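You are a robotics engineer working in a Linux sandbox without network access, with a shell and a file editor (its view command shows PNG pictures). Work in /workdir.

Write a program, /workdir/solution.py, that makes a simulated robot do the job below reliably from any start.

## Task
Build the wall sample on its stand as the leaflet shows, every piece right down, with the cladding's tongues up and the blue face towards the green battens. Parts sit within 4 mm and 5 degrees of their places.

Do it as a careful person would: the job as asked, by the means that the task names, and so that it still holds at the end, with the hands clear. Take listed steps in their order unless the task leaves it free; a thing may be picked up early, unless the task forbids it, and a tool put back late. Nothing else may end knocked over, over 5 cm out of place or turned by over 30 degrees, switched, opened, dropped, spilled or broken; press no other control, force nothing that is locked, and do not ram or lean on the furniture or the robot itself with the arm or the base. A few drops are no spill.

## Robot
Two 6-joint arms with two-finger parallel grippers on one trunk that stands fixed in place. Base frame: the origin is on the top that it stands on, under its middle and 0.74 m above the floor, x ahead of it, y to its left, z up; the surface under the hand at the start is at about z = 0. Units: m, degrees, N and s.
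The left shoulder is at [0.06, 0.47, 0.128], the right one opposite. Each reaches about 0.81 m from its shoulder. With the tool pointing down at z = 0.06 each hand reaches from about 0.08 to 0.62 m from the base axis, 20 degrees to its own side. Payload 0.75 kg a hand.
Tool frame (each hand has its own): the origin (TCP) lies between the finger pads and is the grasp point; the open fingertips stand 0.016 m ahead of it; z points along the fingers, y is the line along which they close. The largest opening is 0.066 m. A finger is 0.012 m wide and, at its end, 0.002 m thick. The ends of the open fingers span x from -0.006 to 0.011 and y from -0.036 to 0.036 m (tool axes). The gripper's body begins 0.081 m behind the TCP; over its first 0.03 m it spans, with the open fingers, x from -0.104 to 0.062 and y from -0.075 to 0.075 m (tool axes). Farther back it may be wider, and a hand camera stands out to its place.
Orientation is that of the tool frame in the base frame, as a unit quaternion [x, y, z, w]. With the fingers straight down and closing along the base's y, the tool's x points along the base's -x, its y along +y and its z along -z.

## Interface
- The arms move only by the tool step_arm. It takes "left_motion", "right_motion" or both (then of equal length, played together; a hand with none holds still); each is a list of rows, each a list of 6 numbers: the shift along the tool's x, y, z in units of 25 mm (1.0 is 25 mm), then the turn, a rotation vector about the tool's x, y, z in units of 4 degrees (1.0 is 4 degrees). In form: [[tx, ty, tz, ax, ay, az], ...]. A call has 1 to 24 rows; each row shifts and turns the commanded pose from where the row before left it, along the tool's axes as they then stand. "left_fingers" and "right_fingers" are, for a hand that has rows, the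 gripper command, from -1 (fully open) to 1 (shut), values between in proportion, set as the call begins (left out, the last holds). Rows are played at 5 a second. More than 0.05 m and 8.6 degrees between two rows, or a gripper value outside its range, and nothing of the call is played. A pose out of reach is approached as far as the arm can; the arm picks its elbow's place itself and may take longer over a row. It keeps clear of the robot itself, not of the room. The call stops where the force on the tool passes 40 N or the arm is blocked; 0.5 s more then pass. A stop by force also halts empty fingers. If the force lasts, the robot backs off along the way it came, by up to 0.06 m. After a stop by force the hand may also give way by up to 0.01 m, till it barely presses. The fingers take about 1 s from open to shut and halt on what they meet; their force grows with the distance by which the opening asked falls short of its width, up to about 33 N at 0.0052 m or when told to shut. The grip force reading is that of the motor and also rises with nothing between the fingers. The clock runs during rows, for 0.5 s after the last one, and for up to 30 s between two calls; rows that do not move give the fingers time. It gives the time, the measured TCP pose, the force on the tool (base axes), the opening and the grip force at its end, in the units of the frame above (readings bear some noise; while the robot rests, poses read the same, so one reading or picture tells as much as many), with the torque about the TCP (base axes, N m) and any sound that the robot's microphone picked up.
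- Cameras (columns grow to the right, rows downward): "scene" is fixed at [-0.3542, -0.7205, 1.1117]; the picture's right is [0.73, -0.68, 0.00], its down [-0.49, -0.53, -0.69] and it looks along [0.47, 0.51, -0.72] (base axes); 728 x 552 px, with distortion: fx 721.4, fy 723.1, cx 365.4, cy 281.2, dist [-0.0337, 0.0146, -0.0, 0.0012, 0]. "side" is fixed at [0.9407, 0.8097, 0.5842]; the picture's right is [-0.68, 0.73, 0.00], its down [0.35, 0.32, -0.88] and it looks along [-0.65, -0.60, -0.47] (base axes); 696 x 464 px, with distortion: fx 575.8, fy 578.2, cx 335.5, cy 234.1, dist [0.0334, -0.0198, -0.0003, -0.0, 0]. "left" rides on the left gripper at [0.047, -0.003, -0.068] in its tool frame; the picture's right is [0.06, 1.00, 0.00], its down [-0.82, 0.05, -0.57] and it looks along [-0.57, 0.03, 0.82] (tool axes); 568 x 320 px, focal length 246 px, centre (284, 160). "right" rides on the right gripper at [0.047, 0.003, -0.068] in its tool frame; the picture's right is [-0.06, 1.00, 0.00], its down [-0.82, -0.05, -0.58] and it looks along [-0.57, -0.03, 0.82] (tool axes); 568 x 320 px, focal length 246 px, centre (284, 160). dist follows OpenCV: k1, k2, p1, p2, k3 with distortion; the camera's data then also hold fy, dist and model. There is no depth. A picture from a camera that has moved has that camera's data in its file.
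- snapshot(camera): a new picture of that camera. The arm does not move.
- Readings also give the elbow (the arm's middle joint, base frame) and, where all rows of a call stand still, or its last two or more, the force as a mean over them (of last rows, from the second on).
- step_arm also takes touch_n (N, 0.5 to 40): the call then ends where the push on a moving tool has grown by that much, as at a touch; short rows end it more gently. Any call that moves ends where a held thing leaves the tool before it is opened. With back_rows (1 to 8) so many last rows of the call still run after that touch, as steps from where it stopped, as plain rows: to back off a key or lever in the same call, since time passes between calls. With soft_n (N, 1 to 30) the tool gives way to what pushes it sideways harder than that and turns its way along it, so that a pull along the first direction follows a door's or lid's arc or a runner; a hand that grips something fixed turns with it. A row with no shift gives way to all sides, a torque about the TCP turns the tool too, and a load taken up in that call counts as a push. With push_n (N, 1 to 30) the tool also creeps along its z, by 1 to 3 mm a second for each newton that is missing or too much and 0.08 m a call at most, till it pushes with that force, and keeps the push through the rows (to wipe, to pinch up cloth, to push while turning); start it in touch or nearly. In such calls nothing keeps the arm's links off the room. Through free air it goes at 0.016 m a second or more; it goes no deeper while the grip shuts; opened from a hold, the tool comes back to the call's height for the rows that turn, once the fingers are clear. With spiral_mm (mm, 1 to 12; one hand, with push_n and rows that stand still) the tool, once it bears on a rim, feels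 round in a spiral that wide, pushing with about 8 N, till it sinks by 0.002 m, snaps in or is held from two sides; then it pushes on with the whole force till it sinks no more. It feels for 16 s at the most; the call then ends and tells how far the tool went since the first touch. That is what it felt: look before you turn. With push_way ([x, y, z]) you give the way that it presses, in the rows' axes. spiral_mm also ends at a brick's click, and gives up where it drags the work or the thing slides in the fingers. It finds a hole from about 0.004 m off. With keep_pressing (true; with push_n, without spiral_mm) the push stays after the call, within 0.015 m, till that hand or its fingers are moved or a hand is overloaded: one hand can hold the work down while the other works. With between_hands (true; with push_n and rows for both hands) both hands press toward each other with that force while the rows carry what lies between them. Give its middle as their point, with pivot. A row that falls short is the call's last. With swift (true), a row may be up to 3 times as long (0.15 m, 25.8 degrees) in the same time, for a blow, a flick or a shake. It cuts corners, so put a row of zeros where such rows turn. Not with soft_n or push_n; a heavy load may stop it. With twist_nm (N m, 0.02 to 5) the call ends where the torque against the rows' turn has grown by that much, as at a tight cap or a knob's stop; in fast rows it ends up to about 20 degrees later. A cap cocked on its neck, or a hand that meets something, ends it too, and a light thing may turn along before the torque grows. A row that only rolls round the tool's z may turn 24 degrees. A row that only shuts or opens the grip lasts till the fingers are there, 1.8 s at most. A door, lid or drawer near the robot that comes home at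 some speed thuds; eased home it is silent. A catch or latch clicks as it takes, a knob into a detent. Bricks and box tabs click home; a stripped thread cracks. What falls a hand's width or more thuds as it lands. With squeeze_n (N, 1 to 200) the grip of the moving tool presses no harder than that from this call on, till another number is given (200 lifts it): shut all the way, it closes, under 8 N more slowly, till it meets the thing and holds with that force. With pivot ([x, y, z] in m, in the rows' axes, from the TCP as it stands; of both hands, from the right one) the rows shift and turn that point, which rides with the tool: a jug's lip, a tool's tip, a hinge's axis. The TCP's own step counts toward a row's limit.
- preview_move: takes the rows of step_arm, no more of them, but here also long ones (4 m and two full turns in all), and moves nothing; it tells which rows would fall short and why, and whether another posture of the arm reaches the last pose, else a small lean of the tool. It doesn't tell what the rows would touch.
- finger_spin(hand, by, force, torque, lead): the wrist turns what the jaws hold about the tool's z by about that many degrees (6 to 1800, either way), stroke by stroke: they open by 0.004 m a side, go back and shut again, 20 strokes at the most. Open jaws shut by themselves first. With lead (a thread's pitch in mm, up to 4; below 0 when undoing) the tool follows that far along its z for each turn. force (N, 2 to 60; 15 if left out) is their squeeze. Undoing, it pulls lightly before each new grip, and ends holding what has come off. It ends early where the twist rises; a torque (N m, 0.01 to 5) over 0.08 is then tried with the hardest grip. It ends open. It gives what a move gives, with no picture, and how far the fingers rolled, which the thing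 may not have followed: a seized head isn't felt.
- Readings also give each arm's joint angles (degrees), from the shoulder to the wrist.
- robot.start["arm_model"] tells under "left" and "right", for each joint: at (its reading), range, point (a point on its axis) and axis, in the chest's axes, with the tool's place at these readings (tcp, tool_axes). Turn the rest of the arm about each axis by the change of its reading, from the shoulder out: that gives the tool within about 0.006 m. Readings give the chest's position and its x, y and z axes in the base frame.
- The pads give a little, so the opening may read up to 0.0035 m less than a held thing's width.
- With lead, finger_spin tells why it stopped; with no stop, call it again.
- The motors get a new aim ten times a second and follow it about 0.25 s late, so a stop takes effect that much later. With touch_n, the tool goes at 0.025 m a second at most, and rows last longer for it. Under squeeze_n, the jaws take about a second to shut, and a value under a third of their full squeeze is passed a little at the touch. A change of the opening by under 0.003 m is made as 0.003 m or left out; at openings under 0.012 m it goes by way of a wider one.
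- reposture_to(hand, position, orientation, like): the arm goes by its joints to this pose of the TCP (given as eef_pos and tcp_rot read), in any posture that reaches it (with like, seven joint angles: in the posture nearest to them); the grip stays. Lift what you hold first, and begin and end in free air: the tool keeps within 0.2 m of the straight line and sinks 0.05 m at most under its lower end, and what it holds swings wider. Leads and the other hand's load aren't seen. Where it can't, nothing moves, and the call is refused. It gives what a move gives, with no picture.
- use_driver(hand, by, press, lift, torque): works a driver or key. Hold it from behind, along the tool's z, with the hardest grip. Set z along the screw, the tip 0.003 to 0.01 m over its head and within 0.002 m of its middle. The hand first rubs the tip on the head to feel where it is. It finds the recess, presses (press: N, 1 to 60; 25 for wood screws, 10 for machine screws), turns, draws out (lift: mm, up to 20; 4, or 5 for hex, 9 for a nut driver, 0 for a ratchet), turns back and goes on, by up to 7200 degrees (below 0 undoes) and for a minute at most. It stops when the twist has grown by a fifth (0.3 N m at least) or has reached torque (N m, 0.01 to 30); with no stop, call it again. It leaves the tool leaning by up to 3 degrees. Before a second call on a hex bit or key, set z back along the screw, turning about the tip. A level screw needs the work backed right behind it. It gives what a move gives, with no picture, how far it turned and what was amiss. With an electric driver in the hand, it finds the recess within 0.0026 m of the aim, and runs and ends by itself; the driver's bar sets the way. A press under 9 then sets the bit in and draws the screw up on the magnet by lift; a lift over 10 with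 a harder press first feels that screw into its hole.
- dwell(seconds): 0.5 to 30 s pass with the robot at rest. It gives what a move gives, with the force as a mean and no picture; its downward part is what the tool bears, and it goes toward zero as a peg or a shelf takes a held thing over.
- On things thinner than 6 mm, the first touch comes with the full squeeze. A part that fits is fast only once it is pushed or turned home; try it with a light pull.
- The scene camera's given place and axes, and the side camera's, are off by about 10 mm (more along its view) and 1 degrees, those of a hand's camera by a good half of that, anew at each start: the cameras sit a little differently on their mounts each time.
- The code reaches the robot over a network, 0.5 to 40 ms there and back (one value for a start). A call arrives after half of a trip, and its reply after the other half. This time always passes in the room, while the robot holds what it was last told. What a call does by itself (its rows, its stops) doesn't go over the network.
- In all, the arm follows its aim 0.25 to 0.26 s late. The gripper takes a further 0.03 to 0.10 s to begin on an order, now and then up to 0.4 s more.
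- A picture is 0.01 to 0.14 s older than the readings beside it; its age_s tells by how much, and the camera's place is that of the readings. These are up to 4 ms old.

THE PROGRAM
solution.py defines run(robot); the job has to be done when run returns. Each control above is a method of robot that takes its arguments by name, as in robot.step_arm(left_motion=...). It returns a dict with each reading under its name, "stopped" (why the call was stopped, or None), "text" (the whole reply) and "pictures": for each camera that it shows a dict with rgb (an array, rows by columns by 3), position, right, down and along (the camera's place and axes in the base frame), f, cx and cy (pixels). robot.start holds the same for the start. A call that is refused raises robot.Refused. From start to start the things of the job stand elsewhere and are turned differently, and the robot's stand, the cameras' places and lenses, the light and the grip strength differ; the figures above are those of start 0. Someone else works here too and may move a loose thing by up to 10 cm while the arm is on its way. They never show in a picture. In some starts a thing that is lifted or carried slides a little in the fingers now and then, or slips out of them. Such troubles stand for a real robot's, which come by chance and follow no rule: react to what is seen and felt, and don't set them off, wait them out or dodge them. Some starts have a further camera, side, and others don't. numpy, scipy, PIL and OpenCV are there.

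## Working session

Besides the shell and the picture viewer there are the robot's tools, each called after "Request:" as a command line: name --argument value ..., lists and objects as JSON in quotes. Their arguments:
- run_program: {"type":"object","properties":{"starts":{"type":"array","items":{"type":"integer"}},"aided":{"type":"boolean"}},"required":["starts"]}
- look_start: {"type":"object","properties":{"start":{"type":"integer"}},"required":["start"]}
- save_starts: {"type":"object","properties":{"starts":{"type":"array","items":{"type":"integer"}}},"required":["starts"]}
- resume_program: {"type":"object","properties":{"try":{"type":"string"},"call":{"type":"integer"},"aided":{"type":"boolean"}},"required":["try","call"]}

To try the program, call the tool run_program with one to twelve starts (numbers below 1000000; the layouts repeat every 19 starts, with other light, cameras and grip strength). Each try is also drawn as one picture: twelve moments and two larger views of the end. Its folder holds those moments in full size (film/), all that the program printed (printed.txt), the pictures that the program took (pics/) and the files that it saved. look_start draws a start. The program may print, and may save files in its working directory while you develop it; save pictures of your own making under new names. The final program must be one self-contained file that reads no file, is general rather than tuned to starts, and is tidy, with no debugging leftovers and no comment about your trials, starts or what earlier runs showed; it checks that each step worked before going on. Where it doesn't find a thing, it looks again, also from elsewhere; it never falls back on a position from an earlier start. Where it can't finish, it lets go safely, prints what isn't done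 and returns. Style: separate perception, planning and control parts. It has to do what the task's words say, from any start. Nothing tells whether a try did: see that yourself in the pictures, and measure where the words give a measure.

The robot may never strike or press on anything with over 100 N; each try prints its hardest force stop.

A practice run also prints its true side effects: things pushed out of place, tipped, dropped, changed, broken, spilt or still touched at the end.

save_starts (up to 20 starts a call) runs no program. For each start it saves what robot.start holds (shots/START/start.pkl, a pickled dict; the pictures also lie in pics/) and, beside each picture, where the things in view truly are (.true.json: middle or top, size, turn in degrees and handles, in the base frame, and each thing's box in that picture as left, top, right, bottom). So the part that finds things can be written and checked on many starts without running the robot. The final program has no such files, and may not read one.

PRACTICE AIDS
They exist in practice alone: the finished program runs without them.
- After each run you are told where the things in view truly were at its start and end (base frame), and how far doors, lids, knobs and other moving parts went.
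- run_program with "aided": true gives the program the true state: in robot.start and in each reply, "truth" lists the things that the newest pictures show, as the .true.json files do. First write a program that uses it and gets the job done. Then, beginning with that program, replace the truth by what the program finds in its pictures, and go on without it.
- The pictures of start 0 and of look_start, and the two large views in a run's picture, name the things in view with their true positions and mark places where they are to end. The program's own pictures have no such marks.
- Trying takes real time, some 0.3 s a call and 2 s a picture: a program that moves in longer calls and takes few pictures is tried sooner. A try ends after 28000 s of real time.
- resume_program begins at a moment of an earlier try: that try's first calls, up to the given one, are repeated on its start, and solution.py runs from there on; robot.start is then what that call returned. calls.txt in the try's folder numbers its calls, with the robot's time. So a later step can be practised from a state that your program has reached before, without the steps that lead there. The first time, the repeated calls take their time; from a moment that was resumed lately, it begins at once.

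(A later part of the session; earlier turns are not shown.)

```bash
cd /workdir && cat src/10_geometry.py src/20_things.py
```

```text
"""Builds the wall sample on its stand, using both arms and their hand cameras.

The file has five parts:
  models      poses, boxes, the shapes of the things and the arms' kinematics
  perception  finds the things by colour, then tracks their edges and calibrates the arms on them
  planning    grasps, regrasps on the table, viewpoints and collision-free routes
  control     moves the soft joints to where they are wanted
  job         the leaflet's steps, each one checked before the next
Lengths are in metres and angles in radians; tables of dimensions are in millimetres and degrees.
"""
from copy import copy
from dataclasses import dataclass, replace
from functools import cache

import cv2
import numpy as np
from scipy.ndimage import maximum_filter
from scipy.sparse.csgraph import dijkstra
from scipy.spatial.transform import Rotation

MM = 1e-3
DEG = np.pi / 180
X, Y, Z = 0, 1, 2


# ======================================================================================
# Models
# ======================================================================================

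def shift(offset):
    """Poses that only translate; like turn(), it takes whole arrays."""
    offset = np.asarray(offset, float)
    pose = np.tile(np.eye(4), offset.shape[:-1] + (1, 1))
    pose[..., :3, 3] = offset
    return pose


def turn(axis, angle):
    angle = np.asarray(angle, float)
    i, j = (axis + 1) % 3, (axis + 2) % 3
    pose = np.tile(np.eye(4), angle.shape + (1, 1))
    pose[..., i, i] = pose[..., j, j] = np.cos(angle)
    pose[..., j, i] = np.sin(angle)
    pose[..., i, j] = -np.sin(angle)
    return pose


def raised(height):
    return shift(np.multiply.outer(height, [0, 0, 1]))


def inverse(pose):
    result = np.zeros_like(pose)
    result[..., :3, :3] = pose[..., :3, :3].swapaxes(-1, -2)
    result[..., :3, 3:] = -result[..., :3, :3] @ pose[..., :3, 3:]
    result[..., 3, 3] = 1
    return result


def transform(pose, points):
    return points @ pose[..., :3, :3].swapaxes(-1, -2) + pose[..., None, :3, 3]


def pose_of(vector):
    """The pose of six numbers: a translation, then a rotation vector."""
    pose = shift(vector[:3])
    pose[:3, :3] = cv2.Rodrigues(np.array(vector[3:], float))[0]
    return pose


def vector_of(pose):
    return np.r_[pose[:3, 3], Rotation.from_matrix(pose[:3, :3]).as_rotvec()]


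def adjoint(pose):
    """Turns a small motion in the axes of pose into a twist about the base origin."""
    rotation = pose[:3, :3]
    return np.block([[rotation, np.cross(pose[:3, 3], rotation.T).T], [np.zeros((3, 3)), rotation]])


def norm(vectors):
    return np.linalg.norm(vectors, axis=-1)


def spread(mm, degrees):
    """Standard deviations of a pose, along and about its three axes."""
    return np.r_[np.broadcast_to(mm, 3) * MM, np.broadcast_to(degrees, 3) * DEG]




@dataclass
class Boxes:
    """Oriented boxes: poses (..., n, 4, 4) of their middles and half sizes (n, 3)."""
    poses: np.ndarray
    halves: np.ndarray

    @staticmethod
    def of(*limits):
        """From rows of (x0, x1, y0, y1, z0, z1) in millimetres."""
        limits = np.reshape(limits, (-1, 3, 2)) * MM
        return Boxes(shift(limits.mean(2)), np.abs(limits[..., 1] - limits[..., 0]) / 2)

    @staticmethod
    def join(groups):
        return Boxes(np.concatenate([g.poses for g in groups], -3), np.concatenate([g.halves for g in groups]))

    def __getitem__(self, which):
        return Boxes(self.poses[..., which, :, :], self.halves[which])

    def at(self, pose):
        return Boxes(pose[..., None, :, :] @ self.poses, self.halves)

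    def grown(self, margin):
        return Boxes(self.poses, self.halves + margin)

    def corners(self):
        return transform(self.poses, CORNERS * self.halves[:, None])

    def bottom(self):
        depth = (np.abs(self.poses[..., 2, :3]) * self.halves).sum(-1)
        return (self.poses[..., 2, 3] - depth).min(-1)

    def top(self):
        return self.corners()[..., 2].max((-1, -2))

    def edges(self):
        pairs = [(a, b) for a in range(8) for b in range(a) if bin(a ^ b).count("1") == 1]
        return self.corners()[:, pairs].reshape(-1, 2, 3)

    def local(self, points):
        """Coordinates (3, boxes, points) of points in the axes of each box."""
        to_local = inverse(self.poses).swapaxes(0, 1)[:3]
        return to_local[..., :3] @ points.T + to_local[..., 3:]

    def distance(self, points):
        """Signed distance of each point from the nearest box, taken along that box's axes."""
        return (np.abs(self.local(points)) - self.halves.T[..., None]).max(0).min(0)

    def hide(self, eye, points):
        """Which points the boxes hide from the eye."""
        start = self.local(points)
        ray = self.local(eye[None]) - start + 1e-12
        middle, reach = -start / ray, self.halves.T[..., None] / np.abs(ray)
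        enter, leave = (middle - reach).max(0), (middle + reach).min(0)
        return ((leave > np.maximum(enter, 0)) & (enter < 1)).any(0)

    def gap(self, others, enough=0.06):
        """Least separation from the other boxes (negative in overlap), for each leading index."""
        mine = self.poses.reshape(-1, len(self.halves), 4, 4)
        outside = np.maximum(np.abs(others.local(mine[..., :3, 3].reshape(-1, 3))) - others.halves.T[..., None], 0)
        rough = np.square(outside).sum(0).reshape(len(others.halves), len(mine), len(self.halves))
        other, case, box = np.nonzero(rough < (norm(self.halves) + enough) ** 2)
        gaps = separation(inverse(others.poses)[other] @ mine[case, box], others.halves[other], self.halves[box])
        least = np.full(len(mine), enough)
        np.minimum.at(least, case, gaps)
        return least.reshape(self.poses.shape[:-3])


def separation(poses, half_a, half_b):
    """Separating-axis distance between boxes at the origin and boxes at poses."""
    rotation, offset = poses[:, :3, :3], poses[:, :3, 3]
    size = np.abs(rotation)
    face_a = np.abs(offset) - half_a - (size * half_b[:, None]).sum(2)
    face_b = np.abs((rotation * offset[..., None]).sum(1)) - half_b - (size * half_a[..., None]).sum(1)
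    i, j = [1, 2, 0], [2, 0, 1]
    across = (np.abs(offset[:, j, None] * rotation[:, i] - offset[:, i, None] * rotation[:, j])
              - half_a[:, i, None] * size[:, j] - half_a[:, j, None] * size[:, i]
              - half_b[:, None, i] * size[:, :, j] - half_b[:, None, j] * size[:, :, i])
    across = (across - 1e-6) / np.sqrt(np.maximum(1 - size ** 2, 1e-12))
    return np.maximum(np.maximum(face_a, face_b).max(1), across.max((1, 2)))


# ---- The arms ------------------------------------------------------------------------

HANDS = ("left", "right")
ELBOW = np.array([0.06, 0, 0.3])
FOREARM, WRIST_TO_TCP = 0.3, 0.2
FULL_OPENING = 0.066
JOINT_RANGE = np.array([[-62, 76], [-85, 68], [22, 165], [-150, 150], [15, 121], [-166, 166]]) * DEG

ARM_FOOT = Boxes.of((-100, 100, -100, 100, -128, -104), (-210, -60, -60, 60, -128, -70), (-70, 70, -70, 70, -104, 35))
UPPER_ARM = Boxes.of((-28, 28, -45, 45, 40, 270), (-28, 90, -45, 45, 270, 330))
LOWER_ARM = Boxes.of((-32, 32, -38, 38, -25, 262))
PALM = Boxes.of((-25, 25, -75, 75, -100, -72), (25, 62, -11, 11, -92, -69), (-110, -25, -27, 27, -138, -88),
                (-35, 35, -35, 35, -230, -100))
FINGER = ((-7, 10, 4.5, 6, 16), (-10, 11, 7.5, -2, 6), (-14, 14, 11, -10, -2), (-18, 18, 15, -21, -10),
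          (-22, 22, 19, -32, -21), (-25, 25, 22, -50, -32), (-29, 29, 26, -72, -50))
MAST = Boxes.of((-55, 48, -48, 48, 0, 90), (-120, 25, -30, 30, 90, 330), (-260, -25, -90, 90, 330, 900))


def finger_boxes(opening):
    half = opening / 2 / MM
    return Boxes.of(*[(x0, x1, side * half, side * (half + thick), z0, z1)
                      for x0, x1, thick, z0, z1 in FINGER for side in (-1, 1)])


def hand_boxes(opening):
    return Boxes.join([finger_boxes(opening), PALM])


def link_frames(shoulder, q):
    """Frames after each joint, the last one moved on to the TCP, for joint angles (..., 6)."""
    waist = shift(shoulder) @ turn(Z, q[..., 0])
    upper = waist @ turn(Y, q[..., 1])
    elbow = upper @ shift(ELBOW) @ turn(Y, q[..., 2])
    lower = elbow @ turn(Z, q[..., 3])
    wrist = lower @ raised(FOREARM) @ turn(Y, q[..., 4])
    return waist, upper, elbow, lower, wrist, wrist @ turn(Z, q[..., 5]) @ raised(WRIST_TO_TCP)


def joint_angles(shoulder, tool):
    """Inverse kinematics, elbow up; a pose out of reach gives an elbow outside JOINT_RANGE."""
    wrist = tool[..., :3, 3] - WRIST_TO_TCP * tool[..., :3, 2] - shoulder
    upper, crook = norm(ELBOW), np.arctan2(ELBOW[0], ELBOW[2])
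    bend = np.arccos(np.clip((norm(wrist) ** 2 - upper ** 2 - FOREARM ** 2) / (2 * upper * FOREARM), -1, 1))
    lean = (np.arctan2(norm(wrist[..., :2]), wrist[..., 2])
            - np.arctan2(FOREARM * np.sin(bend), upper + FOREARM * np.cos(bend)))
    waist = np.arctan2(wrist[..., 1], wrist[..., 0])
    rest = turn(Y, -lean - bend) @ turn(Z, -waist) @ tool
    return np.stack([waist, lean - crook, bend + crook, np.arctan2(rest[..., 1, 2], rest[..., 0, 2]),
                     np.arccos(np.clip(rest[..., 2, 2], -1, 1)), np.arctan2(rest[..., 2, 1], -rest[..., 2, 0])], -1)


def mirrored(hand, q):
    """The posture of this hand that mirrors a posture of the right one."""
    return q * [-1, 1, 1, -1, 1, -1] if hand == "left" else q


def read_pose(reply, hand):
    pose = shift(reply[f"{hand}_eef_pos"])
    pose[:3, :3] = Rotation.from_quat(reply[f"{hand}_tcp_rot"]).as_matrix()
    return pose


def camera_pose(picture):
    pose = shift(picture["position"])
    pose[:3, :3] = Rotation.from_matrix(np.c_[picture["right"], picture["down"], picture["along"]]).as_matrix()
    return pose


# ---- The things ----------------------------------------------------------------------
# Each kind is drawn upright, with the origin in the middle of its underside.

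TABLE, DARK, WHITE, PINE, CEDAR, WOOL, GREEN, BROWN, BLUE = range(9)

HALF_TURN = turn(Z, np.pi)
UPRIGHT = np.eye(4)
ON_FACE = [turn(Y, np.pi / 2), turn(Y, -np.pi / 2)]
ON_SIDE = [turn(X, np.pi / 2), turn(X, -np.pi / 2)]
UPSIDE_DOWN = turn(X, np.pi)


def outline(x0, x1, y0, y1, z):
    ring = np.array([(x0, y0, z), (x1, y0, z), (x1, y1, z), (x0, y1, z)]) * MM
    return np.stack([ring, np.roll(ring, 1, 0)], 1)


class Kind:
    """The shape of a thing, with what the cameras and the fingers can use of it.

    colours  one for each box
    marks    outlines of slots and holes
    rests    the ways it can lie on the table
    grips    (closing axis, width, points between the pads)
    twins    the turns about its middle that leave it as it was
    bulk     further boxes that take up room but have no edges to go by
    """

    def __init__(self, name, boxes, colours, marks=(), rests=(UPRIGHT,), grips=(), twins=(UPRIGHT, HALF_TURN), bulk=()):
        self.name, self.boxes, self.colours, self.grips = name, boxes, np.array(colours), grips
        self.solid = Boxes.join([boxes, Boxes.of(*bulk)])
        self.height, self.volume = boxes.top(), 8 * boxes.halves.prod(1).sum()
        self.middle = boxes.poses[0, :3, 3] * [0, 0, 1]
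        self.twins = [shift(self.middle) @ twin @ shift(-self.middle) for twin in twins]
        self.rests = [self.laid(rest) for rest in rests]
        edges = np.concatenate([boxes.edges(), *marks])
        self.edges = edges[np.unique(np.c_[edges.sum(1), np.abs(edges[:, 0] - edges[:, 1])].round(5),
                                     axis=0, return_index=True)[1]]
        spots = np.array([np.roll([side, a, b], axis) for axis in (X, Y, Z) for side in (-1, 1)
                          for a in (-0.6, 0, 0.6) for b in (-0.6, 0, 0.6)])
        self.skin = transform(boxes.poses, spots * (boxes.halves[:, None] + 0.5 * MM)).reshape(-1, 3)
        self.skin_colours = np.repeat(colours, len(spots))

    def laid(self, rotation):
        """The pose with this rotation that rests on z = 0 with its middle over the origin."""
        pose = rotation @ shift(-self.middle)
        return raised(-self.solid.at(pose).bottom()) @ pose

    def same(self, a, b):
        return any(np.allclose(a @ twin, b, atol=1e-4) for twin in self.twins)

    def centre(self, pose):
        return transform(pose, self.middle[None])[..., 0, :]

    def footing(self, pose):
        """A level frame under the thing's middle, at the height of its lowest corner."""
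        return shift([*self.centre(pose)[:2], self.boxes.at(pose).bottom()])

    def lookalikes(self, pose):
        """Poses that could be taken for this one: rolled over, turned end for end or slid along its length."""
        length = self.boxes.halves[0].argmax()
        ups = np.array([(rest @ twin)[2, :3] for rest in self.rests for twin in self.twins])
        moves = [turn(length, np.pi / 2), turn(length, -np.pi / 2), turn(length, np.pi), turn(np.abs(pose[2, :3]).argmax(), np.pi),
                 shift(np.eye(3)[length] * 0.015), shift(np.eye(3)[length] * -0.015)]
        found = [pose]
        for other in pose @ shift(self.middle) @ moves @ shift(-self.middle):
            other = raised(self.boxes.at(pose).bottom() - self.boxes.at(other).bottom()) @ other
            if (ups @ other[2, :3]).max() > 0.7 and not any(self.same(other, earlier) for earlier in found):
                found.append(other)
        return found[1:]

    def propped(self, pose):
        """Poses of a lying thing with one end or both on something low."""
        across = np.cross([0, 0, 1], pose[:3, self.boxes.halves[0].argmax()])
        for angle, lift in ((12, 0), (-12, 0), (25, 0), (-25, 0), (0, 30)) if norm(across) > 0.9 else ((0, 20),):
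            tipped = shift(self.centre(pose)) @ pose_of(np.r_[0, 0, 0, across * angle * DEG]) @ shift(-self.centre(pose)) @ pose
            yield raised(lift * MM - self.boxes.at(tipped).bottom()) @ tipped

    def levelled(self, pose):
        """The nearest pose in which the thing lies flat on the table, and the angle by which it differs."""
        up = pose[2, :3]
        axis = np.sign(up) * (np.arange(3) == np.abs(up).argmax())
        angle = np.arccos(min(axis @ up, 1))
        rotation = shift(-pose[:3, 3]) @ pose @ pose_of(np.r_[0, 0, 0, np.cross(axis, up) / np.sinc(angle / np.pi)])
        return shift(self.centre(pose) * [1, 1, 0]) @ self.laid(rotation), angle


def block(x, y, z0, z1):
    return -x / 2, x / 2, -y / 2, y / 2, z0, z1


def sheet_grips(thickness, height):
    return [(X, thickness, [(0, y, height - depth) for y in (0, -18, 18) for depth in (22, 14, 7)])]


ALL_TWINS = (UPRIGHT, HALF_TURN, UPSIDE_DOWN, HALF_TURN @ UPSIDE_DOWN)
SHEET_RESTS = (UPRIGHT, ON_SIDE[0], ON_FACE[0])

PLASTER = Kind("plasterboard", Boxes.of(block(12.5, 152, 0, 120)), [WHITE], rests=SHEET_RESTS,
               grips=sheet_grips(12.5, 120), twins=ALL_TWINS)
STRAND = Kind("strand board", Boxes.of(block(15, 152, 0, 157)), [PINE], rests=SHEET_RESTS,
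              grips=sheet_grips(15, 157), twins=ALL_TWINS)
FIBRE = Kind("fibre board", Boxes.of((-11, 0, -76, 76, 0, 172), (0, 11, -76, 76, 0, 172)), [BROWN, BLUE],
             rests=(UPRIGHT, ON_SIDE[0], *ON_FACE), grips=sheet_grips(22, 172), twins=(UPRIGHT, UPSIDE_DOWN))
CLADDING = Kind("cladding board", Boxes.of(block(19, 152, 0, 38), block(6, 146, 38, 46)), [CEDAR, CEDAR],
                rests=(UPRIGHT, ON_FACE[0], ON_SIDE[0]),
                grips=[(X, 19, [(0, y, z) for y in (0, -20, 20, -32, 32, -48, 48) for z in (24, 33)]),
                       (Z, 46, [(x, y, 23) for y in (0, -40, 40) for x in (-10, 10)])])
BATTEN = Kind("batten", Boxes.of(block(25, 38, 0, 158)), [GREEN], rests=(UPRIGHT, ON_FACE[0], ON_SIDE[0]),
              grips=[(Y, 38, [(x, 0, z) for z in (140, 148, 154, 110) for x in (0, -6, 6)]),
                     (X, 25, [(0, 0, z) for z in (140, 148, 154, 110)])],
              twins=ALL_TWINS)
INSULATION = Kind("insulation block", Boxes.of(block(58, 60.5, 0, 118)), [WOOL], rests=(UPRIGHT, ON_FACE[0], ON_SIDE[0]),
                  grips=[(axis, width, [(0, 0, z) for z in (108, 85)]) for axis, width in ((X, 58), (Y, 60.5))],
                  twins=ALL_TWINS)
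STUD = Kind("stud", Boxes.of(block(58, 45, 0, 120), block(30, 16, 120, 146)), [PINE, PINE],
            rests=(UPRIGHT, ON_FACE[0], ON_SIDE[0]),
            grips=[(Y, 16, [(0, 0, 139), (0, 0, 142)]), (X, 30, [(0, 0, 139), (0, 0, 142)]),
                   (Y, 45, [(0, 0, 105), (0, 0, 80)]), (X, 58, [(0, 0, 105), (0, 0, 80)])])
PLATE = Kind("top plate", Boxes.of(block(58, 152, 0, 30)), [PINE],
             marks=[outline(-16, 16, 44.5 * s, 62 * s, z) for s in (-1, 1) for z in (0, 30)],
             rests=(UPRIGHT, ON_FACE[0], ON_SIDE[0]),
             grips=[(X, 58, [(0, y, 21) for y in (0, -20, 20, -45, 45)]), (Z, 30, [(0, y, 15) for y in (0, -30, 30)])],
             twins=ALL_TWINS)

STAND = Kind("stand",
             Boxes.of(block(230, 200, 0, 33.7), (-53, 5, -76, 76, 33.7, 64),
                      *[(-39, -9, 45.5 * s, 61.5 * s, 64, 80) for s in (-1, 1)],
                      *[(61.4, 87.1, 66.3 * s, 79.5 * s, 33.7, 158) for s in (-1, 1)]),
             [PINE] * 6,
             marks=[outline(x0, x1, -76.6, 76.6, 33.7) for x0, x1 in ((-90.3, -76), (-72.3, -56.5), (8.5, 31.5))]
             + [outline(34.8, 60.5, 25.1 * s, 64.2 * s, 33.7) for s in (-1, 1)], twins=(UPRIGHT,))
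RACK = Kind("rack", Boxes.of(block(250, 190, 0, 24)), [DARK])
RACK_FLOOR = 6 * MM
RACK_SLOTS = [side @ shift([x * MM, 0, RACK_FLOOR]) for side in (UPRIGHT, HALF_TURN) for x in (95, 35, -25)]
RACK_POCKETS = [shift([x * MM, y * MM, RACK_FLOOR]) @ turn(Z, yaw) for x in (-90, 90) for y in (-45, 45) for yaw in (0, np.pi / 2)]
LEAFLET = Kind("leaflet", Boxes.of((-210, 210, 0, 4, 2, 299)).at(shift([0, -0.094, 0]) @ turn(X, -27 * DEG)), [WHITE],
               twins=(UPRIGHT,), bulk=[(-208, 208, z / 2 - 86, 97 - z / 6, z - 30, z) for z in range(30, 241, 30)])
SHEETS = (FIBRE, STRAND, PLASTER)
```

```bash
cd /workdir && cat src/30_belief.py src/35_edges.py
```

```text
# ======================================================================================
# Perception
# ======================================================================================

class Belief:
    """One Gaussian over everything that is uncertain: arm errors and the poses of things."""

    def __init__(self):
        self.mean, self.cov = np.zeros(0), np.zeros((0, 0))

    def add(self, sigma):
        slot = len(self.mean) + np.arange(len(sigma))
        self.mean, self.cov = np.pad(self.mean, (0, len(sigma))), np.pad(self.cov, (0, len(sigma)))
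        self.fade(slot, sigma)
        return slot

    def drop(self, slot):
        """Takes back the numbers that were added last."""
        self.mean, self.cov = self.mean[:slot[0]], self.cov[:slot[0], :slot[0]]

    def fade(self, slot, sigma, keep=0.0):
        """Keeps a share of what is known of these numbers and adds new uncertainty."""
        self.mean[slot] *= keep
        self.cov[slot] *= keep
        self.cov[:, slot] *= keep
        self.cov[slot, slot] += np.square(sigma)


class ArmModel:
    """Where an arm and its camera truly are, given the joint angles that its motors read."""

    OFFSET = np.array([1.5, 1.2, 1.2, 2.5, 2.5, 2.5]) * DEG
    DRIFT = np.array([0.07, 0.07, 0.1, 0.12, 0.12, 0.1]) * DEG
    LOAD_FLEX = np.array([0, 0.1, 0.2, 0.2, 0.2, 0.1]) * DEG
    BASE = np.array([1.5, 1.5, 1.0]) * MM
    MOUNT = spread(5, 0.7)

    def __init__(self, start, hand, belief):
        self.hand, self.belief = hand, belief
        self.shoulder = np.add(start["arm_model"][hand]["point"][1], start["chest position"])
        self.range = np.sort(mirrored(hand, JOINT_RANGE.T), 0)
        self.nominal_mount = inverse(read_pose(start, hand)) @ camera_pose(start["pictures"][hand])
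        self.offset, self.drift, self.base, self.mount = map(belief.add, (self.OFFSET, self.DRIFT, self.BASE, self.MOUNT))
        self.read(start)
        self.seen_at, self.table_shade = self.q, None

    def read(self, reply):
        self.q = joint_angles(self.shoulder, read_pose(reply, self.hand))
        self.opening = reply[f"{self.hand}_gripper_width"]

    def errors(self):
        mean = self.belief.mean
        return self.shoulder + mean[self.base], mean[self.offset] + mean[self.drift]

    def frames(self, q=None):
        shoulder, offset = self.errors()
        return link_frames(shoulder, (self.q if q is None else q) + offset)

    def pose(self, q=None):
        return self.frames(q)[-1]

    def camera_mount(self):
        return self.nominal_mount @ pose_of(self.belief.mean[self.mount])

    def solve(self, tool):
        """The joint readings at which the tool truly has this pose."""
        shoulder, offset = self.errors()
        return joint_angles(shoulder, tool) - offset

    def slack(self, q):
        """How far the nearest joint is from the end of its range."""
        return np.minimum(q - self.range[0], self.range[1] - q).min(-1)

    def links(self, q=None):
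        frames = self.frames(q)
        return Boxes.join([UPPER_ARM.at(frames[1]), LOWER_ARM.at(frames[3])])

    def foot(self):
        return ARM_FOOT.at(shift(self.shoulder))

    def boxes(self):
        return Boxes.join([self.links(), hand_boxes(self.opening).at(self.pose())])

    def jacobian(self, q=None):
        """The twist of the tool for a change of each uncertain number."""
        result = np.zeros((6, len(self.belief.mean)))
        axes = [adjoint(frame)[:, 3 + axis] for frame, axis in zip(self.frames(q), (Z, Y, Y, Z, Y, Z))]
        result[:, self.offset] = result[:, self.drift] = np.transpose(axes)
        result[:3, self.base] = np.eye(3)
        return result

    def moved_to(self, q):
        """The part of the error that depends on posture fades as the posture changes."""
        keep = np.exp(-norm(q - self.seen_at) / 0.6)
        self.belief.fade(self.drift, self.DRIFT * np.sqrt(1 - keep ** 2), keep)
        self.seen_at = q

    def load_changed(self):
        self.belief.fade(self.drift, self.LOAD_FLEX, 0.5)


class Body:
    """A thing whose pose is tracked, on the table or relative to a carrier (a hand or the stand)."""

    def __init__(self, kind, belief, pose, sigma):
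        self.kind, self.belief = kind, belief
        self.slot = belief.add(sigma)
        self.put(pose, sigma)

    def put(self, pose, sigma, carrier=None, pivot=None):
        """Starts afresh from this pose; sigma holds in the axes of pivot (the thing's footing if left out)."""
        pivot = self.kind.footing(pose) if pivot is None else pivot
        self.carrier = carrier
        self.pivot = pivot if carrier is None else inverse(carrier.pose()) @ pivot
        self.rest = inverse(pivot) @ pose
        self.belief.fade(self.slot, sigma)

    def frame(self):
        local = self.pivot @ pose_of(self.belief.mean[self.slot])
        return local if self.carrier is None else self.carrier.pose() @ local

    def pose(self):
        return self.frame() @ self.rest

    def boxes(self):
        return self.kind.solid.at(self.pose())

    def jacobian(self):
        result = np.zeros((6, len(self.belief.mean))) if self.carrier is None else self.carrier.jacobian()
        result[:, self.slot] = adjoint(self.frame())
        return result

    def loosen(self, sigma):
        self.belief.fade(self.slot, sigma, 1.0)


# ---- Pictures and edges --------------------------------------------------------------

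FINGER_OUTLINE = np.array([(x, y, z) for x0, x1, thick, z in ((-6.5, 8.5, 3, 17), (-23, 23, 19, -32), (-29, 29, 26, -50))
                           for x in (x0, x1) for y in (-0.3, thick)]) * MM
SAMPLE_SPACING = 8


class View:
    """A hand camera's picture, with the postures that both arms had when it was taken."""

    def __init__(self, picture, arm, other):
        self.arm, self.opening = arm, arm.opening
        self.q = joint_angles(arm.shoulder, camera_pose(picture) @ inverse(arm.nominal_mount))
        self.robot = Boxes.join([other.boxes().grown(0.003), other.foot(), arm.foot(), arm.links(), MAST])
        self.lens = np.array([[picture["f"], 0, picture["cx"] - 0.5],
                              [0, picture.get("fy", picture["f"]), picture["cy"] - 0.5], [0, 0, 1]])
        rgb = picture["rgb"]
        if "dist" in picture:
            rgb = cv2.undistort(rgb, self.lens, np.array(picture["dist"], float))
        self.image = cv2.GaussianBlur(rgb.astype(np.float32) / 255, (0, 0), 0.5)
        self.refresh()

    def refresh(self):
        """Takes on the present calibration."""
        mount = self.arm.camera_mount()
        self.camera = self.arm.pose(self.q) @ mount
        covered = np.zeros(self.image.shape[:2], np.uint8)
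        for side in (-1, 1):
            finger = (FINGER_OUTLINE + [0, self.opening / 2, 0]) * [1, side, 1]
            cv2.fillConvexPoly(covered, cv2.convexHull(self.pixels(transform(inverse(mount), finger)).astype(np.int32)), 1)
        self.usable = cv2.dilate(covered, np.ones((9, 9), np.uint8), borderType=cv2.BORDER_CONSTANT, borderValue=1) == 0

    def jacobian(self):
        result = self.arm.jacobian(self.q)
        result[:, self.arm.mount] = adjoint(self.arm.pose(self.q) @ self.arm.camera_mount())
        return result

    def pixels(self, local):
        return (local / np.maximum(local[:, 2:], 0.005)) @ self.lens[:2].T

    def locate(self, points, occluders):
        """Pixels of points in the base frame, and which of them are in plain sight."""
        pixels = self.pixels(transform(inverse(self.camera), points))
        columns, rows = np.clip(pixels.round(), 0, np.array(self.usable.shape[::-1]) - 1).astype(int).T
        seen = self.usable[rows, columns] & ((points - self.camera[:3, 3]) @ self.camera[:3, 2] > 0.02)
        if seen.any():
            seen[seen] = ~Boxes.join([occluders, self.robot]).hide(self.camera[:3, 3], points[seen])
        return pixels, seen

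    def share_seen(self, kind, pose, occluders):
        """How much of a thing is in sight, weighted by its nearness."""
        return self.locate(transform(pose, kind.skin), occluders)[1].mean() / norm(kind.centre(pose) - self.camera[:3, 3])

    def shades_at(self, points, occluders):
        pixels, seen = self.locate(points, occluders)
        columns, rows = pixels[seen].round().astype(int).T
        return shades(self.image[rows, columns]), seen

    def clear_of_robot(self):
        """The pixels that show neither fingers nor the rest of the robot."""
        covered = np.zeros(self.image.shape[:2], np.uint8)
        for corners in transform(inverse(self.camera), self.robot.corners()):
            if corners[:, 2].min() > 0.01:
                cv2.fillConvexPoly(covered, cv2.convexHull(self.pixels(corners).astype(np.int32)), 1)
        return self.usable & (covered == 0)


@dataclass
class EdgeSamples:
    """Short pieces of a thing's edges as a view should show them."""
    pixels: np.ndarray
    along: np.ndarray   # half of each piece, in pixels
    normal: np.ndarray
    slope: np.ndarray   # pixels across the edge for a small motion of the thing, in its own axes
    weight: np.ndarray  # inverse variance of a piece that is found


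def edge_samples(view, kind, pose, occluders):
    eye = transform(inverse(pose), view.camera[None, :3, 3])[0]
    rays = kind.edges - eye
    depth, focal = norm(rays), view.lens[0, 0]
    angle = norm(rays[:, 0] / depth[:, :1] - rays[:, 1] / depth[:, 1:])
    count = np.minimum(np.round(angle * focal / SAMPLE_SPACING), 40).astype(int)
    edge = np.repeat(np.arange(len(count)), count)
    share = (np.arange(len(edge)) - (np.cumsum(count) - count)[edge] + np.array([[0.15], [0.85]])) / count[edge]
    share = share * depth[edge, 0] / (share * depth[edge, 0] + (1 - share) * depth[edge, 1])
    ends = kind.edges[edge, 0] + share[..., None] * (kind.edges[edge, 1] - kind.edges[edge, 0])

    solid = Boxes.join([occluders, kind.boxes.at(pose)]).grown(-0.3 * MM)
    pixels, seen = view.locate(transform(pose, ends.reshape(-1, 3)), solid)
    seen = seen.reshape(2, -1).all(0)
    pixels, points, edge = pixels.reshape(2, -1, 2)[:, seen], ends.mean(0)[seen], edge[seen]
    along, pixels = (pixels[1] - pixels[0]) / 2, pixels.mean(0)
    tangent = along / norm(along)[:, None]
    normal = tangent[:, ::-1] * [-1, 1]

    to_camera = inverse(view.camera) @ pose
    local = transform(to_camera, points)
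    push = focal / local[:, 2:] * np.c_[normal, -(normal * local[:, :2]).sum(1) / local[:, 2]] @ to_camera[:3, :3]

    across, lengthwise = (np.abs(axis @ pixels.T - (axis * pixels).sum(1)[:, None]) for axis in (normal, tangent))
    crowded = ((across < 2.5) & (lengthwise < 0.75 * SAMPLE_SPACING) & (np.abs(tangent @ tangent.T) > 0.9)
               & (edge[:, None] != edge)).any(1)
    shared = 0.2 ** 2 + (0.3 * MM * norm(push)) ** 2 + 0.6 ** 2 * crowded
    weight = 1 / (0.3 ** 2 + shared * np.bincount(edge, minlength=1)[edge])
    return EdgeSamples(pixels, along, normal, np.c_[push, np.cross(points, push)], weight)


def edge_peaks(image, samples, radius):
    """For each sample, the offsets across it at which the picture has its clearest edges, and their clarity."""
    steps = np.arange(-radius - 1, radius + 2)
    grid = (samples.pixels[:, None, None] + steps[:, None, None] * samples.normal[:, None, None]
            + np.linspace(-1, 1, 5)[:, None] * samples.along[:, None, None]).astype(np.float32)
    profile = cv2.remap(image, grid.reshape(len(grid), -1, 2), None, cv2.INTER_LINEAR, borderMode=cv2.BORDER_REPLICATE)
    profile = np.ascontiguousarray(profile.reshape(len(grid), len(steps), 5, 3).transpose(2, 3, 0, 1)).mean(0)
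    step = np.sqrt(np.square(profile[..., 2:] - profile[..., :-2]).sum(0))
    contrast = step / ((profile[..., 2:] + profile[..., :-2]).mean(0) / 2 + 0.15)
    before, after = np.roll(step, 1, 1), np.roll(step, -1, 1)
    peak = (step > before) & (step >= after)
    peak[:, [0, -1]] = False
    fraction = np.clip(0.5 * (after - before) / np.maximum(2 * step - after - before, 1e-6), -0.5, 0.5)
    clarity = peak * contrast ** 2 / (contrast ** 2 + 0.18 ** 2)
    clearest = np.arange(len(grid))[:, None], np.argsort(-clarity, 1)[:, :3 + radius // 4]
    return (steps[1:-1] + fraction)[clearest].astype(np.float32), clarity[clearest]


def nearest_peaks(offsets, clarity, expected, width):
    """The peak that best fits each expected offset (..., n), and how well it does."""
    merit = np.log(clarity + 1e-9) - np.square(offsets - expected[..., None].astype(np.float32)) / (2 * width ** 2)
    best = merit.argmax(-1)
    return offsets[np.arange(len(offsets)), best], np.exp(np.take_along_axis(merit, best[..., None], -1)[..., 0])


def best_motion(slope, offsets, clarity, weight, rng):
    """The motion that lays most samples on edges, in units of the prior's spread."""
    radius = int(np.abs(offsets).max()) + 6
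    reach = np.linalg.svd(slope, compute_uv=False) / np.sqrt(len(slope))
    tries = rng.normal(size=(int(min(40 * np.prod(np.maximum(reach / 1.2, 1)), 12000)), 6))
    tries[0] = 0
    if len(tries) > 40:
        some = np.arange(0, len(slope), 1 + len(slope) // 250)
        field = nearest_peaks(offsets[some], clarity[some], np.arange(-radius, radius + 1)[:, None], 2.2)[1]
        cells = np.clip(np.rint(tries @ slope[some].T).astype(int) + radius, 0, 2 * radius)
        tries = tries[np.argsort(0.5 * (tries ** 2).sum(1) - field[cells, np.arange(len(some))].sum(1))[:40]]
    motions = tries[:40 if reach[0] > 1.2 else 6]
    for width in (2.5, 1.8, 1.3, 1.0, 1.0):
        found, merit = nearest_peaks(offsets, clarity, motions @ slope.T, width)
        pull = (merit * weight / width ** 2)[..., None] * slope
        motions = np.linalg.solve(slope.T @ pull + np.eye(6), (found[:, None] @ pull).swapaxes(1, 2))[..., 0]
    return motions[np.argmax(merit.sum(1) - (motions ** 2).sum(1))]


@dataclass
class Fit:
    """A pose that lays a thing's edges on those of pictures."""
    pose: np.ndarray
    count: int = 0                  # edge samples in sight
    quality: float = 0.0            # how well they lie on edges, from 0 to 1
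    information: np.ndarray = None  # normal equations for a motion in the thing's own axes
    gradient: np.ndarray = None


def fit_pose(views, kind, expected, cov, occluders, rng):
    """Searches around the expected pose, as far as its covariance (in its own axes) allows."""
    values, axes = np.linalg.eigh(cov)
    root = axes * np.sqrt(np.maximum(values, 1e-12))
    pose = expected
    for scale in (1.0, 0.2, 0.0):
        sampled = [(view, edge_samples(view, kind, pose, occluders)) for view in views]
        sampled = [(view, samples) for view, samples in sampled if len(samples.weight)]
        if sum(len(samples.weight) for _, samples in sampled) < 8:
            return Fit(expected)
        slope = np.concatenate([samples.slope for _, samples in sampled])
        weight = np.concatenate([samples.weight for _, samples in sampled])
        radius = int(min(4 + 2.5 * scale * np.percentile(norm(slope @ root), 90), 44))
        offsets, clarity = map(np.concatenate, zip(*[edge_peaks(view.image, samples, radius) for view, samples in sampled]))
        if scale == 1:
            pose = pose @ pose_of(root @ best_motion(slope @ root, offsets, clarity, weight, rng))
        elif scale:
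            prior, motion = np.linalg.solve(root, vector_of(inverse(pose) @ expected)), np.zeros(6)
            for width in (2.0, 1.4, 1.0, 1.0):
                found, merit = nearest_peaks(offsets, clarity, slope @ root @ motion, width)
                pull = (merit * weight)[:, None] * slope @ root
                motion = np.linalg.solve(pull.T @ slope @ root + np.eye(6), pull.T @ found + prior)
            pose = pose @ pose_of(root @ motion)
    found, merit = nearest_peaks(offsets, clarity, np.zeros(len(weight)), 1.0)
    pull = (merit * weight)[:, None] * slope
    return Fit(pose, len(merit), merit.mean(), pull.T @ slope, pull.T @ found)


def relative_jacobian(view, body):
    """The body's motion against the camera, in the body's axes, for a change of each uncertain number."""
    return adjoint(inverse(body.pose())) @ (body.jacobian() - view.jacobian())


def absorb(belief, view, body, fit):
    """Iterated Kalman update with the pose that the fit gives the body relative to the camera."""
    seen, prior = inverse(view.camera) @ fit.pose, belief.mean.copy()
    for _ in range(3):
        slope = relative_jacobian(view, body)
        camera = view.arm.pose(view.q) @ view.arm.camera_mount()
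        miss = vector_of(inverse(camera @ seen) @ body.pose()) + slope @ (prior - belief.mean)
        gain = belief.cov @ slope.T @ np.linalg.inv(np.eye(6) + fit.information @ slope @ belief.cov @ slope.T)
        belief.mean = prior + gain @ (fit.gradient - fit.information @ miss)
    belief.cov -= gain @ fit.information @ slope @ belief.cov
    belief.cov = (belief.cov + belief.cov.T) / 2
    view.refresh()
```

```bash
cd /workdir && cat src/40_search.py src/45_scene.py
```

```text
# ---- Colours and the search for things -----------------------------------------------

# Warmth, greenness and brightness of each colour against the table's (logarithms): means, then spreads.
PALETTE = np.array([[0.00, 0.000, -0.05, 0.06, 0.03, 0.35], [0.08, -0.01, -0.80, 0.12, 0.04, 0.45],
                    [0.25, 0.005, -0.05, 0.11, 0.04, 0.90], [0.48, 0.020, -0.10, 0.20, 0.05, 0.90],
                    [0.80, 0.000, -0.50, 0.24, 0.05, 0.90], [0.66, 0.135, -0.25, 0.18, 0.05, 0.90],
                    [0.54, 0.145, -0.50, 0.22, 0.07, 0.90], [0.80, 0.060, -0.70, 0.18, 0.05, 1.00],
                    [-0.84, -0.01, -0.65, 0.40, 0.10, 1.00]], np.float32)
CORNER, CELL, GRID = np.array([-0.1, -0.74]), 0.004, (215, 370)
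LAYERS = np.array([6, 16, 28, 42, 60, 85, 108, 132, 150, 168, 195, 235]) * MM


def shades(rgb):
    red, green, blue = np.moveaxis(np.log(rgb + 0.02), -1, 0)
    return np.stack([red - blue, green - (red + blue) / 2, (red + green + blue) / 3], -1)


def table_shade(views):
    """The commonest shade in the places where these views should show the table."""
    points = np.mgrid[0:0.5:0.02, -0.6:0.6:0.02, 0:1].reshape(3, -1).T
    samples = np.concatenate([view.shades_at(points, MAST)[0] for view in views])
    centre = np.median(samples[samples[:, 0] < np.median(samples[:, 0])], 0)
    for _ in range(5):
        centre = np.median(samples[(np.abs(samples - centre) < [0.08, 0.04, 0.5]).all(1)], 0)
    return centre


def likeness(shade, colour):
    """From 0 to 1: how much shades, taken against the table's, look like a colour."""
    return np.exp(-0.5 * sum(np.square((shade[..., i] - PALETTE[colour, i]) / PALETTE[colour, 3 + i]) for i in range(3)))


def colour_match(views, kind, pose, occluders):
    """Of the thing's faces in sight: the number of points, their likeness to it, and the share of bare table."""
    points, colours = transform(pose, kind.skin), kind.skin_colours
    solid = Boxes.join([occluders, kind.boxes.at(pose)])
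    sampled = [view.shades_at(points, solid) for view in views]
    shade = np.concatenate([shade - view.arm.table_shade for view, (shade, _) in zip(views, sampled)])
    colours = np.concatenate([colours[seen] for _, seen in sampled])
    alike, count = likeness(shade, colours), max(len(shade), 1)
    return len(shade), alike.sum() / count, np.maximum(likeness(shade, TABLE) - alike, 0).sum() / count


class Volume:
    """For cells in layers over the table: how the pixels that they fall on look, as a mean over views."""

    def __init__(self, views):
        total = np.zeros((len(LAYERS), *GRID, len(PALETTE) + 1), np.float32)
        rows, columns = np.ogrid[:GRID[0], :GRID[1]]
        for view in views:
            shade = shades(cv2.blur(view.image, (2, 2))) - view.arm.table_shade
            sheet = np.dstack([likeness(shade, colour) for colour in range(len(PALETTE))] + [np.ones(shade.shape[:2], np.float32)])
            sheet[~view.clear_of_robot()] = 0
            for layer, height in enumerate(LAYERS):
                plane = inverse(view.camera)[:3] @ [[0, CELL, CORNER[0]], [CELL, 0, CORNER[1]], [0, 0, height], [0, 0, 1]]
                warped = cv2.warpPerspective(sheet, view.lens @ plane, GRID[::-1], flags=cv2.INTER_NEAREST | cv2.WARP_INVERSE_MAP)
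                warped[plane[2, 0] * columns + plane[2, 1] * rows + plane[2, 2] < 0.03] = 0
                total[layer] += warped
        mean = np.moveaxis(total[..., :-1] / (total[..., -1:] + 0.5), -1, 0)
        self.empty = np.minimum(mean[TABLE] / 0.6, 1)
        self.solid = np.ascontiguousarray(mean - 2 * mean[TABLE])

    def table_top(self):
        """The outline of the cells that show bare table."""
        bare = cv2.erode((self.empty[0] > 0.9).astype(np.uint8), np.ones((5, 5), np.uint8))
        count, labels, sizes, _ = cv2.connectedComponentsWithStats(bare)
        cells = np.argwhere(bare & (sizes[labels, cv2.CC_STAT_AREA] > 300))
        return cv2.convexHull((CORNER + cells * CELL).astype(np.float32))

    def take(self, boxes):
        """Marks the cells inside these boxes as explained."""
        corners = (boxes.corners().reshape(-1, 3)[:, :2] - CORNER) / CELL
        low, high = np.clip([corners.min(0), corners.max(0) + 1], 0, GRID).astype(int)
        layers, rows, columns = np.mgrid[:len(LAYERS), low[0]:high[0], low[1]:high[1]].reshape(3, -1)
        inside = boxes.distance(np.c_[CORNER + np.c_[rows, columns] * CELL, LAYERS[layers]]) < 0
        self.solid[:, layers[inside], rows[inside], columns[inside]] = -0.5

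    def candidates(self, kind, rest, area, rng):
        """Peaks (score, pose) within an outline for a thing lying this way: its colours inside, table around it."""
        boxes = kind.solid.at(rest)
        reach = int(norm(boxes.corners()[..., :2]).max() / CELL) + 6
        layers, count = (len(LAYERS), 80) if kind.grips else (3, 160)  # large things show best near the table
        cells = np.mgrid[:layers, -reach:reach + 1, -reach:reach + 1].reshape(3, -1)
        points = np.c_[cells[1] * CELL, cells[2] * CELL, LAYERS[cells[0]]]
        distances = np.array([boxes[[i]].distance(points) for i in range(len(boxes.halves))])
        colours, distance = kind.colours.take(distances.argmin(0), mode="clip"), distances.min(0)
        inside = rng.permutation(np.flatnonzero(distance < -0.001))[:count]
        around = rng.permutation(np.flatnonzero((distance > 0.004) & (distance < 0.016)))[:count]
        pad = ((0, 0), (reach, reach), (reach, reach))
        solid, empty = {c: np.pad(self.solid[c], pad) for c in kind.colours}, np.pad(self.empty, pad)
        terms = ([(solid[colours[i]][cells[0, i]], 1 / len(inside)) for i in inside]
                 + [(empty[cells[0, i]], 0.6 / len(around)) for i in around])

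        yaws = np.arange(0, np.pi if kind.same(HALF_TURN @ rest, rest) else 2 * np.pi, 7.5 * DEG)
        scores = np.zeros((len(yaws), *GRID), np.float32)
        for score, yaw in zip(scores, yaws):
            offsets = np.rint(transform(turn(Z, yaw), points[np.r_[inside, around]])[:, :2] / CELL).astype(int) + reach
            for (layer, weight), (row, column) in zip(terms, np.clip(offsets, 0, 2 * reach)):
                cv2.scaleAdd(layer[row:row + GRID[0], column:column + GRID[1]], weight, score, score)

        allowed = np.zeros(GRID, np.uint8)
        cv2.fillConvexPoly(allowed, ((area[:, 0] - CORNER) / CELL)[:, ::-1].astype(np.int32), 1)
        best = scores.max(0)
        spots = np.argwhere((best == maximum_filter(best, 13)) & (best * allowed > 0.2))
        found = []
        for spot in spots[np.argsort(-best[tuple(spots.T)])[:4]]:
            low = np.maximum(spot - 6, 0)
            near = scores[:, low[0]:spot[0] + 7, low[1]:spot[1] + 7]
            by_yaw = near.max((1, 2))
            while by_yaw.max() > best[tuple(spot)] - 0.12:
                yaw = by_yaw.argmax()
                cell = low + np.unravel_index(near[yaw].argmax(), near.shape[1:])
                found.append((by_yaw[yaw], shift([*CORNER + cell * CELL, 0]) @ turn(Z, yaws[yaw]) @ rest))
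                by_yaw[np.arange(yaw - 2, yaw + 3) % len(yaws)] = -1
        return found


# ---- The scene -----------------------------------------------------------------------

LOOSE_PARTS = [INSULATION, PLATE] + [STUD] * 2 + [BATTEN] * 2 + [CLADDING] * 3
FLAT, LEANING, ASKEW = spread([4, 4, 0.3], [0.15, 0.15, 4]), spread([4, 4, 0.8], [2, 2, 4]), spread(4, 4)
NUDGE = spread([6, 6, 0], [0, 0, 5])
GOOD_FIT = 0.4


class Scene:
    """What is known of the arms and the things, kept up to date from the hand cameras."""

    def __init__(self, start):
        self.belief, self.rng = Belief(), np.random.default_rng(0)
        self.arms = {hand: ArmModel(start, hand, self.belief) for hand in HANDS}
        self.bodies = []
        self.missing = [STAND, LEAFLET, RACK, *SHEETS, *LOOSE_PARTS]
        self.table = None

    def other(self, arm):
        return self.arms["left" if arm.hand == "right" else "right"]

    def all_of(self, kind):
        return [body for body in self.bodies if body.kind is kind]

    def things(self, *left_out):
        return Boxes.join([MAST] + [body.boxes() for body in self.bodies if body not in left_out])

    def obstacles(self, arm, *left_out):
        other = self.other(arm)
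        held = [body for body in self.bodies if body.carrier is arm]
        return Boxes.join([self.things(*held, *left_out), other.boxes(), other.foot()])

    def lose(self, body):
        self.bodies.remove(body)
        self.missing.append(body.kind)

    # Tracking

    def track(self, view, body, extra=None):
        """Fits a body in one view, within what is known of it and an extra spread."""
        slope = relative_jacobian(view, body)
        cov = slope @ self.belief.cov @ slope.T
        if extra is not None:
            axes = adjoint(inverse(body.rest))
            cov = cov + axes * extra ** 2 @ axes.T
        return fit_pose([view], body.kind, body.pose(), cov, self.things(body), self.rng)

    def observe(self, view, bodies):
        """Refines the poses of these bodies; gives the fit of each one that the view shows well enough."""
        view.arm.moved_to(view.q)
        view.refresh()
        fits = {}
        for body in bodies:
            fit = self.track(view, body)
            if fit.count >= 15 and fit.quality > GOOD_FIT:
                absorb(self.belief, view, body, fit)
                fits[body] = fit
        return fits

    def is_gone(self, views, body):
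        count, _, bare = colour_match(views, body.kind, body.pose(), self.things(body))
        return count >= 10 and bare > 0.4

    # Finding

    def calibrate(self, views):
        """Finds the stand while the arms are still uncalibrated, and calibrates them on it."""
        for arm in self.arms.values():
            arm.table_shade = table_shade([view for view in views if view.arm is arm])
        volume = Volume(views)
        trials = []
        for _, pose in sorted(volume.candidates(STAND, UPRIGHT, volume.table_top(), self.rng), key=lambda c: -c[0])[:8]:
            stand = Body(STAND, self.belief, pose, FLAT * [3, 3, 1, 1, 1, 1.5])
            known = self.belief.mean.copy(), self.belief.cov.copy()
            order = sorted(views, key=lambda view: -view.share_seen(STAND, pose, MAST))
            quality = sum(fit.quality for view in order[:4] for fit in self.observe(view, [stand]).values())
            trials.append((quality, stand.pose()))
            self.belief.mean, self.belief.cov = known
            self.belief.drop(stand.slot)
        quality, pose = max(trials, key=lambda trial: trial[0], default=(0, None))
        if quality > 3 * GOOD_FIT:
            stand = self.add(STAND, pose, FLAT)
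            for view in sorted(views, key=lambda view: -view.share_seen(STAND, pose, MAST)):
                self.observe(view, [stand])

    def search(self, views):
        """Looks for the missing things in these views, the large ones first, and refines those found."""
        for view in views:
            view.refresh()
        volume, before = Volume(views), list(self.bodies)
        if self.table is None:
            self.table = volume.table_top()
        for group in ([STAND, LEAFLET, RACK], SHEETS, LOOSE_PARTS):
            for thorough in (False, True):
                for body in self.bodies:
                    volume.take(body.boxes())
                found = [(*self.fit(self.best_views(views, kind, pose), kind, pose, sigma), handicap, kind)
                         for kind in dict.fromkeys(group) if kind in self.missing
                         for pose, sigma, handicap in self.proposals(kind, volume, thorough)]
                for merit, pose, _, kind in sorted(found, key=lambda match: match[2] - match[0]):
                    needed = 0.15 if not kind.grips else 0.3 if thorough else 0.42
                    clear = kind.boxes.at(pose).gap(self.things(*self.all_of(RACK))) > -0.006
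                    if kind in self.missing and merit > needed and clear:
                        self.add(kind, *self.settled(kind, pose, views))
        for view in views:
            self.observe(view, [body for body in self.bodies if body not in before])

    def proposals(self, kind, volume, thorough):
        """(pose, spread, handicap) for the likely places of a thing; a thorough search has it propped up as well."""
        peaks = [peak for rest in kind.rests for peak in volume.candidates(kind, rest, self.table, self.rng)]
        if kind is LEAFLET:
            peaks = [(score, pose) for score, pose in peaks if pose[:2, 1] @ pose[:2, 3] > 0]
        peaks.sort(key=lambda peak: -peak[0])
        yaw = np.clip(0.6 / norm(kind.boxes.halves[0]), 2.5, 9)
        for score, pose in peaks[:12 * self.missing.count(kind)]:
            handicap = 0 if kind.grips else peaks[0][0] - score
            if score > peaks[0][0] - 0.35:
                yield pose, spread([5, 5, 2], [2, 2, yaw]) if kind.grips else spread([7, 7, 1], [0.3, 0.3, yaw]), handicap
                if thorough and kind.grips:
                    yield from ((propped, spread(7, [5, 5, 8]), 0.02) for propped in kind.propped(pose))
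        stances = (UPRIGHT, HALF_TURN, turn(Y, 0.13), turn(Y, -0.13))
        places = [slot @ stance for slot in RACK_SLOTS for stance in stances] if kind in SHEETS else RACK_POCKETS if kind is BATTEN else []
        for rack in self.all_of(RACK):
            yield from ((rack.pose() @ place, spread([2, 2, 0.5], 1), 0) for place in places)

    def best_views(self, views, kind, pose):
        things = self.things()
        return sorted(views, key=lambda view: -view.share_seen(kind, pose, things))[:6]

    def fit(self, views, kind, pose, sigma):
        """The pose near this one that fits the edges best, with its merit by edges and colours."""
        axes, things = adjoint(inverse(pose) @ kind.footing(pose)), self.things()
        fit = fit_pose(views, kind, pose, axes * sigma ** 2 @ axes.T, things, self.rng)
        _, alike, bare = colour_match(views, kind, fit.pose, things)
        return fit.quality * np.sqrt(alike) * min(1.2 - 2.5 * bare, 1) * min(fit.count / 60, 1), fit.pose

    def settled(self, kind, pose, views):
        """The pose and its spread: flat on the table, unless the views show it leaning or lying on something."""
        views, things = self.best_views(views, kind, pose), self.things()
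        merit = self.fit(views, kind, pose, spread(1, 1))[0]
        for _ in range(3 if kind in LOOSE_PARTS else 0):
            rival = max((self.fit(views, kind, other, spread(5, 4)) for other in kind.lookalikes(pose)), key=lambda fit: fit[0])
            if rival[0] < merit + 0.02:
                break
            merit, pose = rival
        merit, flat = self.fit(views, kind, kind.levelled(pose)[0], FLAT)
        choices = [(merit + 0.04 * (kind.boxes.at(flat).gap(things) > -0.004), kind.levelled(flat)[0], FLAT)]
        if kind.grips:
            bottom = kind.boxes.at(pose).bottom()
            for ground, sigma in ((0, LEANING), (RACK_FLOOR, LEANING), (max(bottom, RACK_FLOOR), ASKEW)):
                merit, found = self.fit(views, kind, raised(ground - bottom) @ pose, sigma)
                if kind.boxes.at(found).bottom() > -0.004:
                    choices.append((merit - 0.03 * (sigma is ASKEW), found, sigma))
        return max(choices, key=lambda choice: choice[0])[1:]

    def add(self, kind, pose, sigma):
        self.missing.remove(kind)
        self.bodies.append(Body(kind, self.belief, pose, sigma))
        return self.bodies[-1]
```

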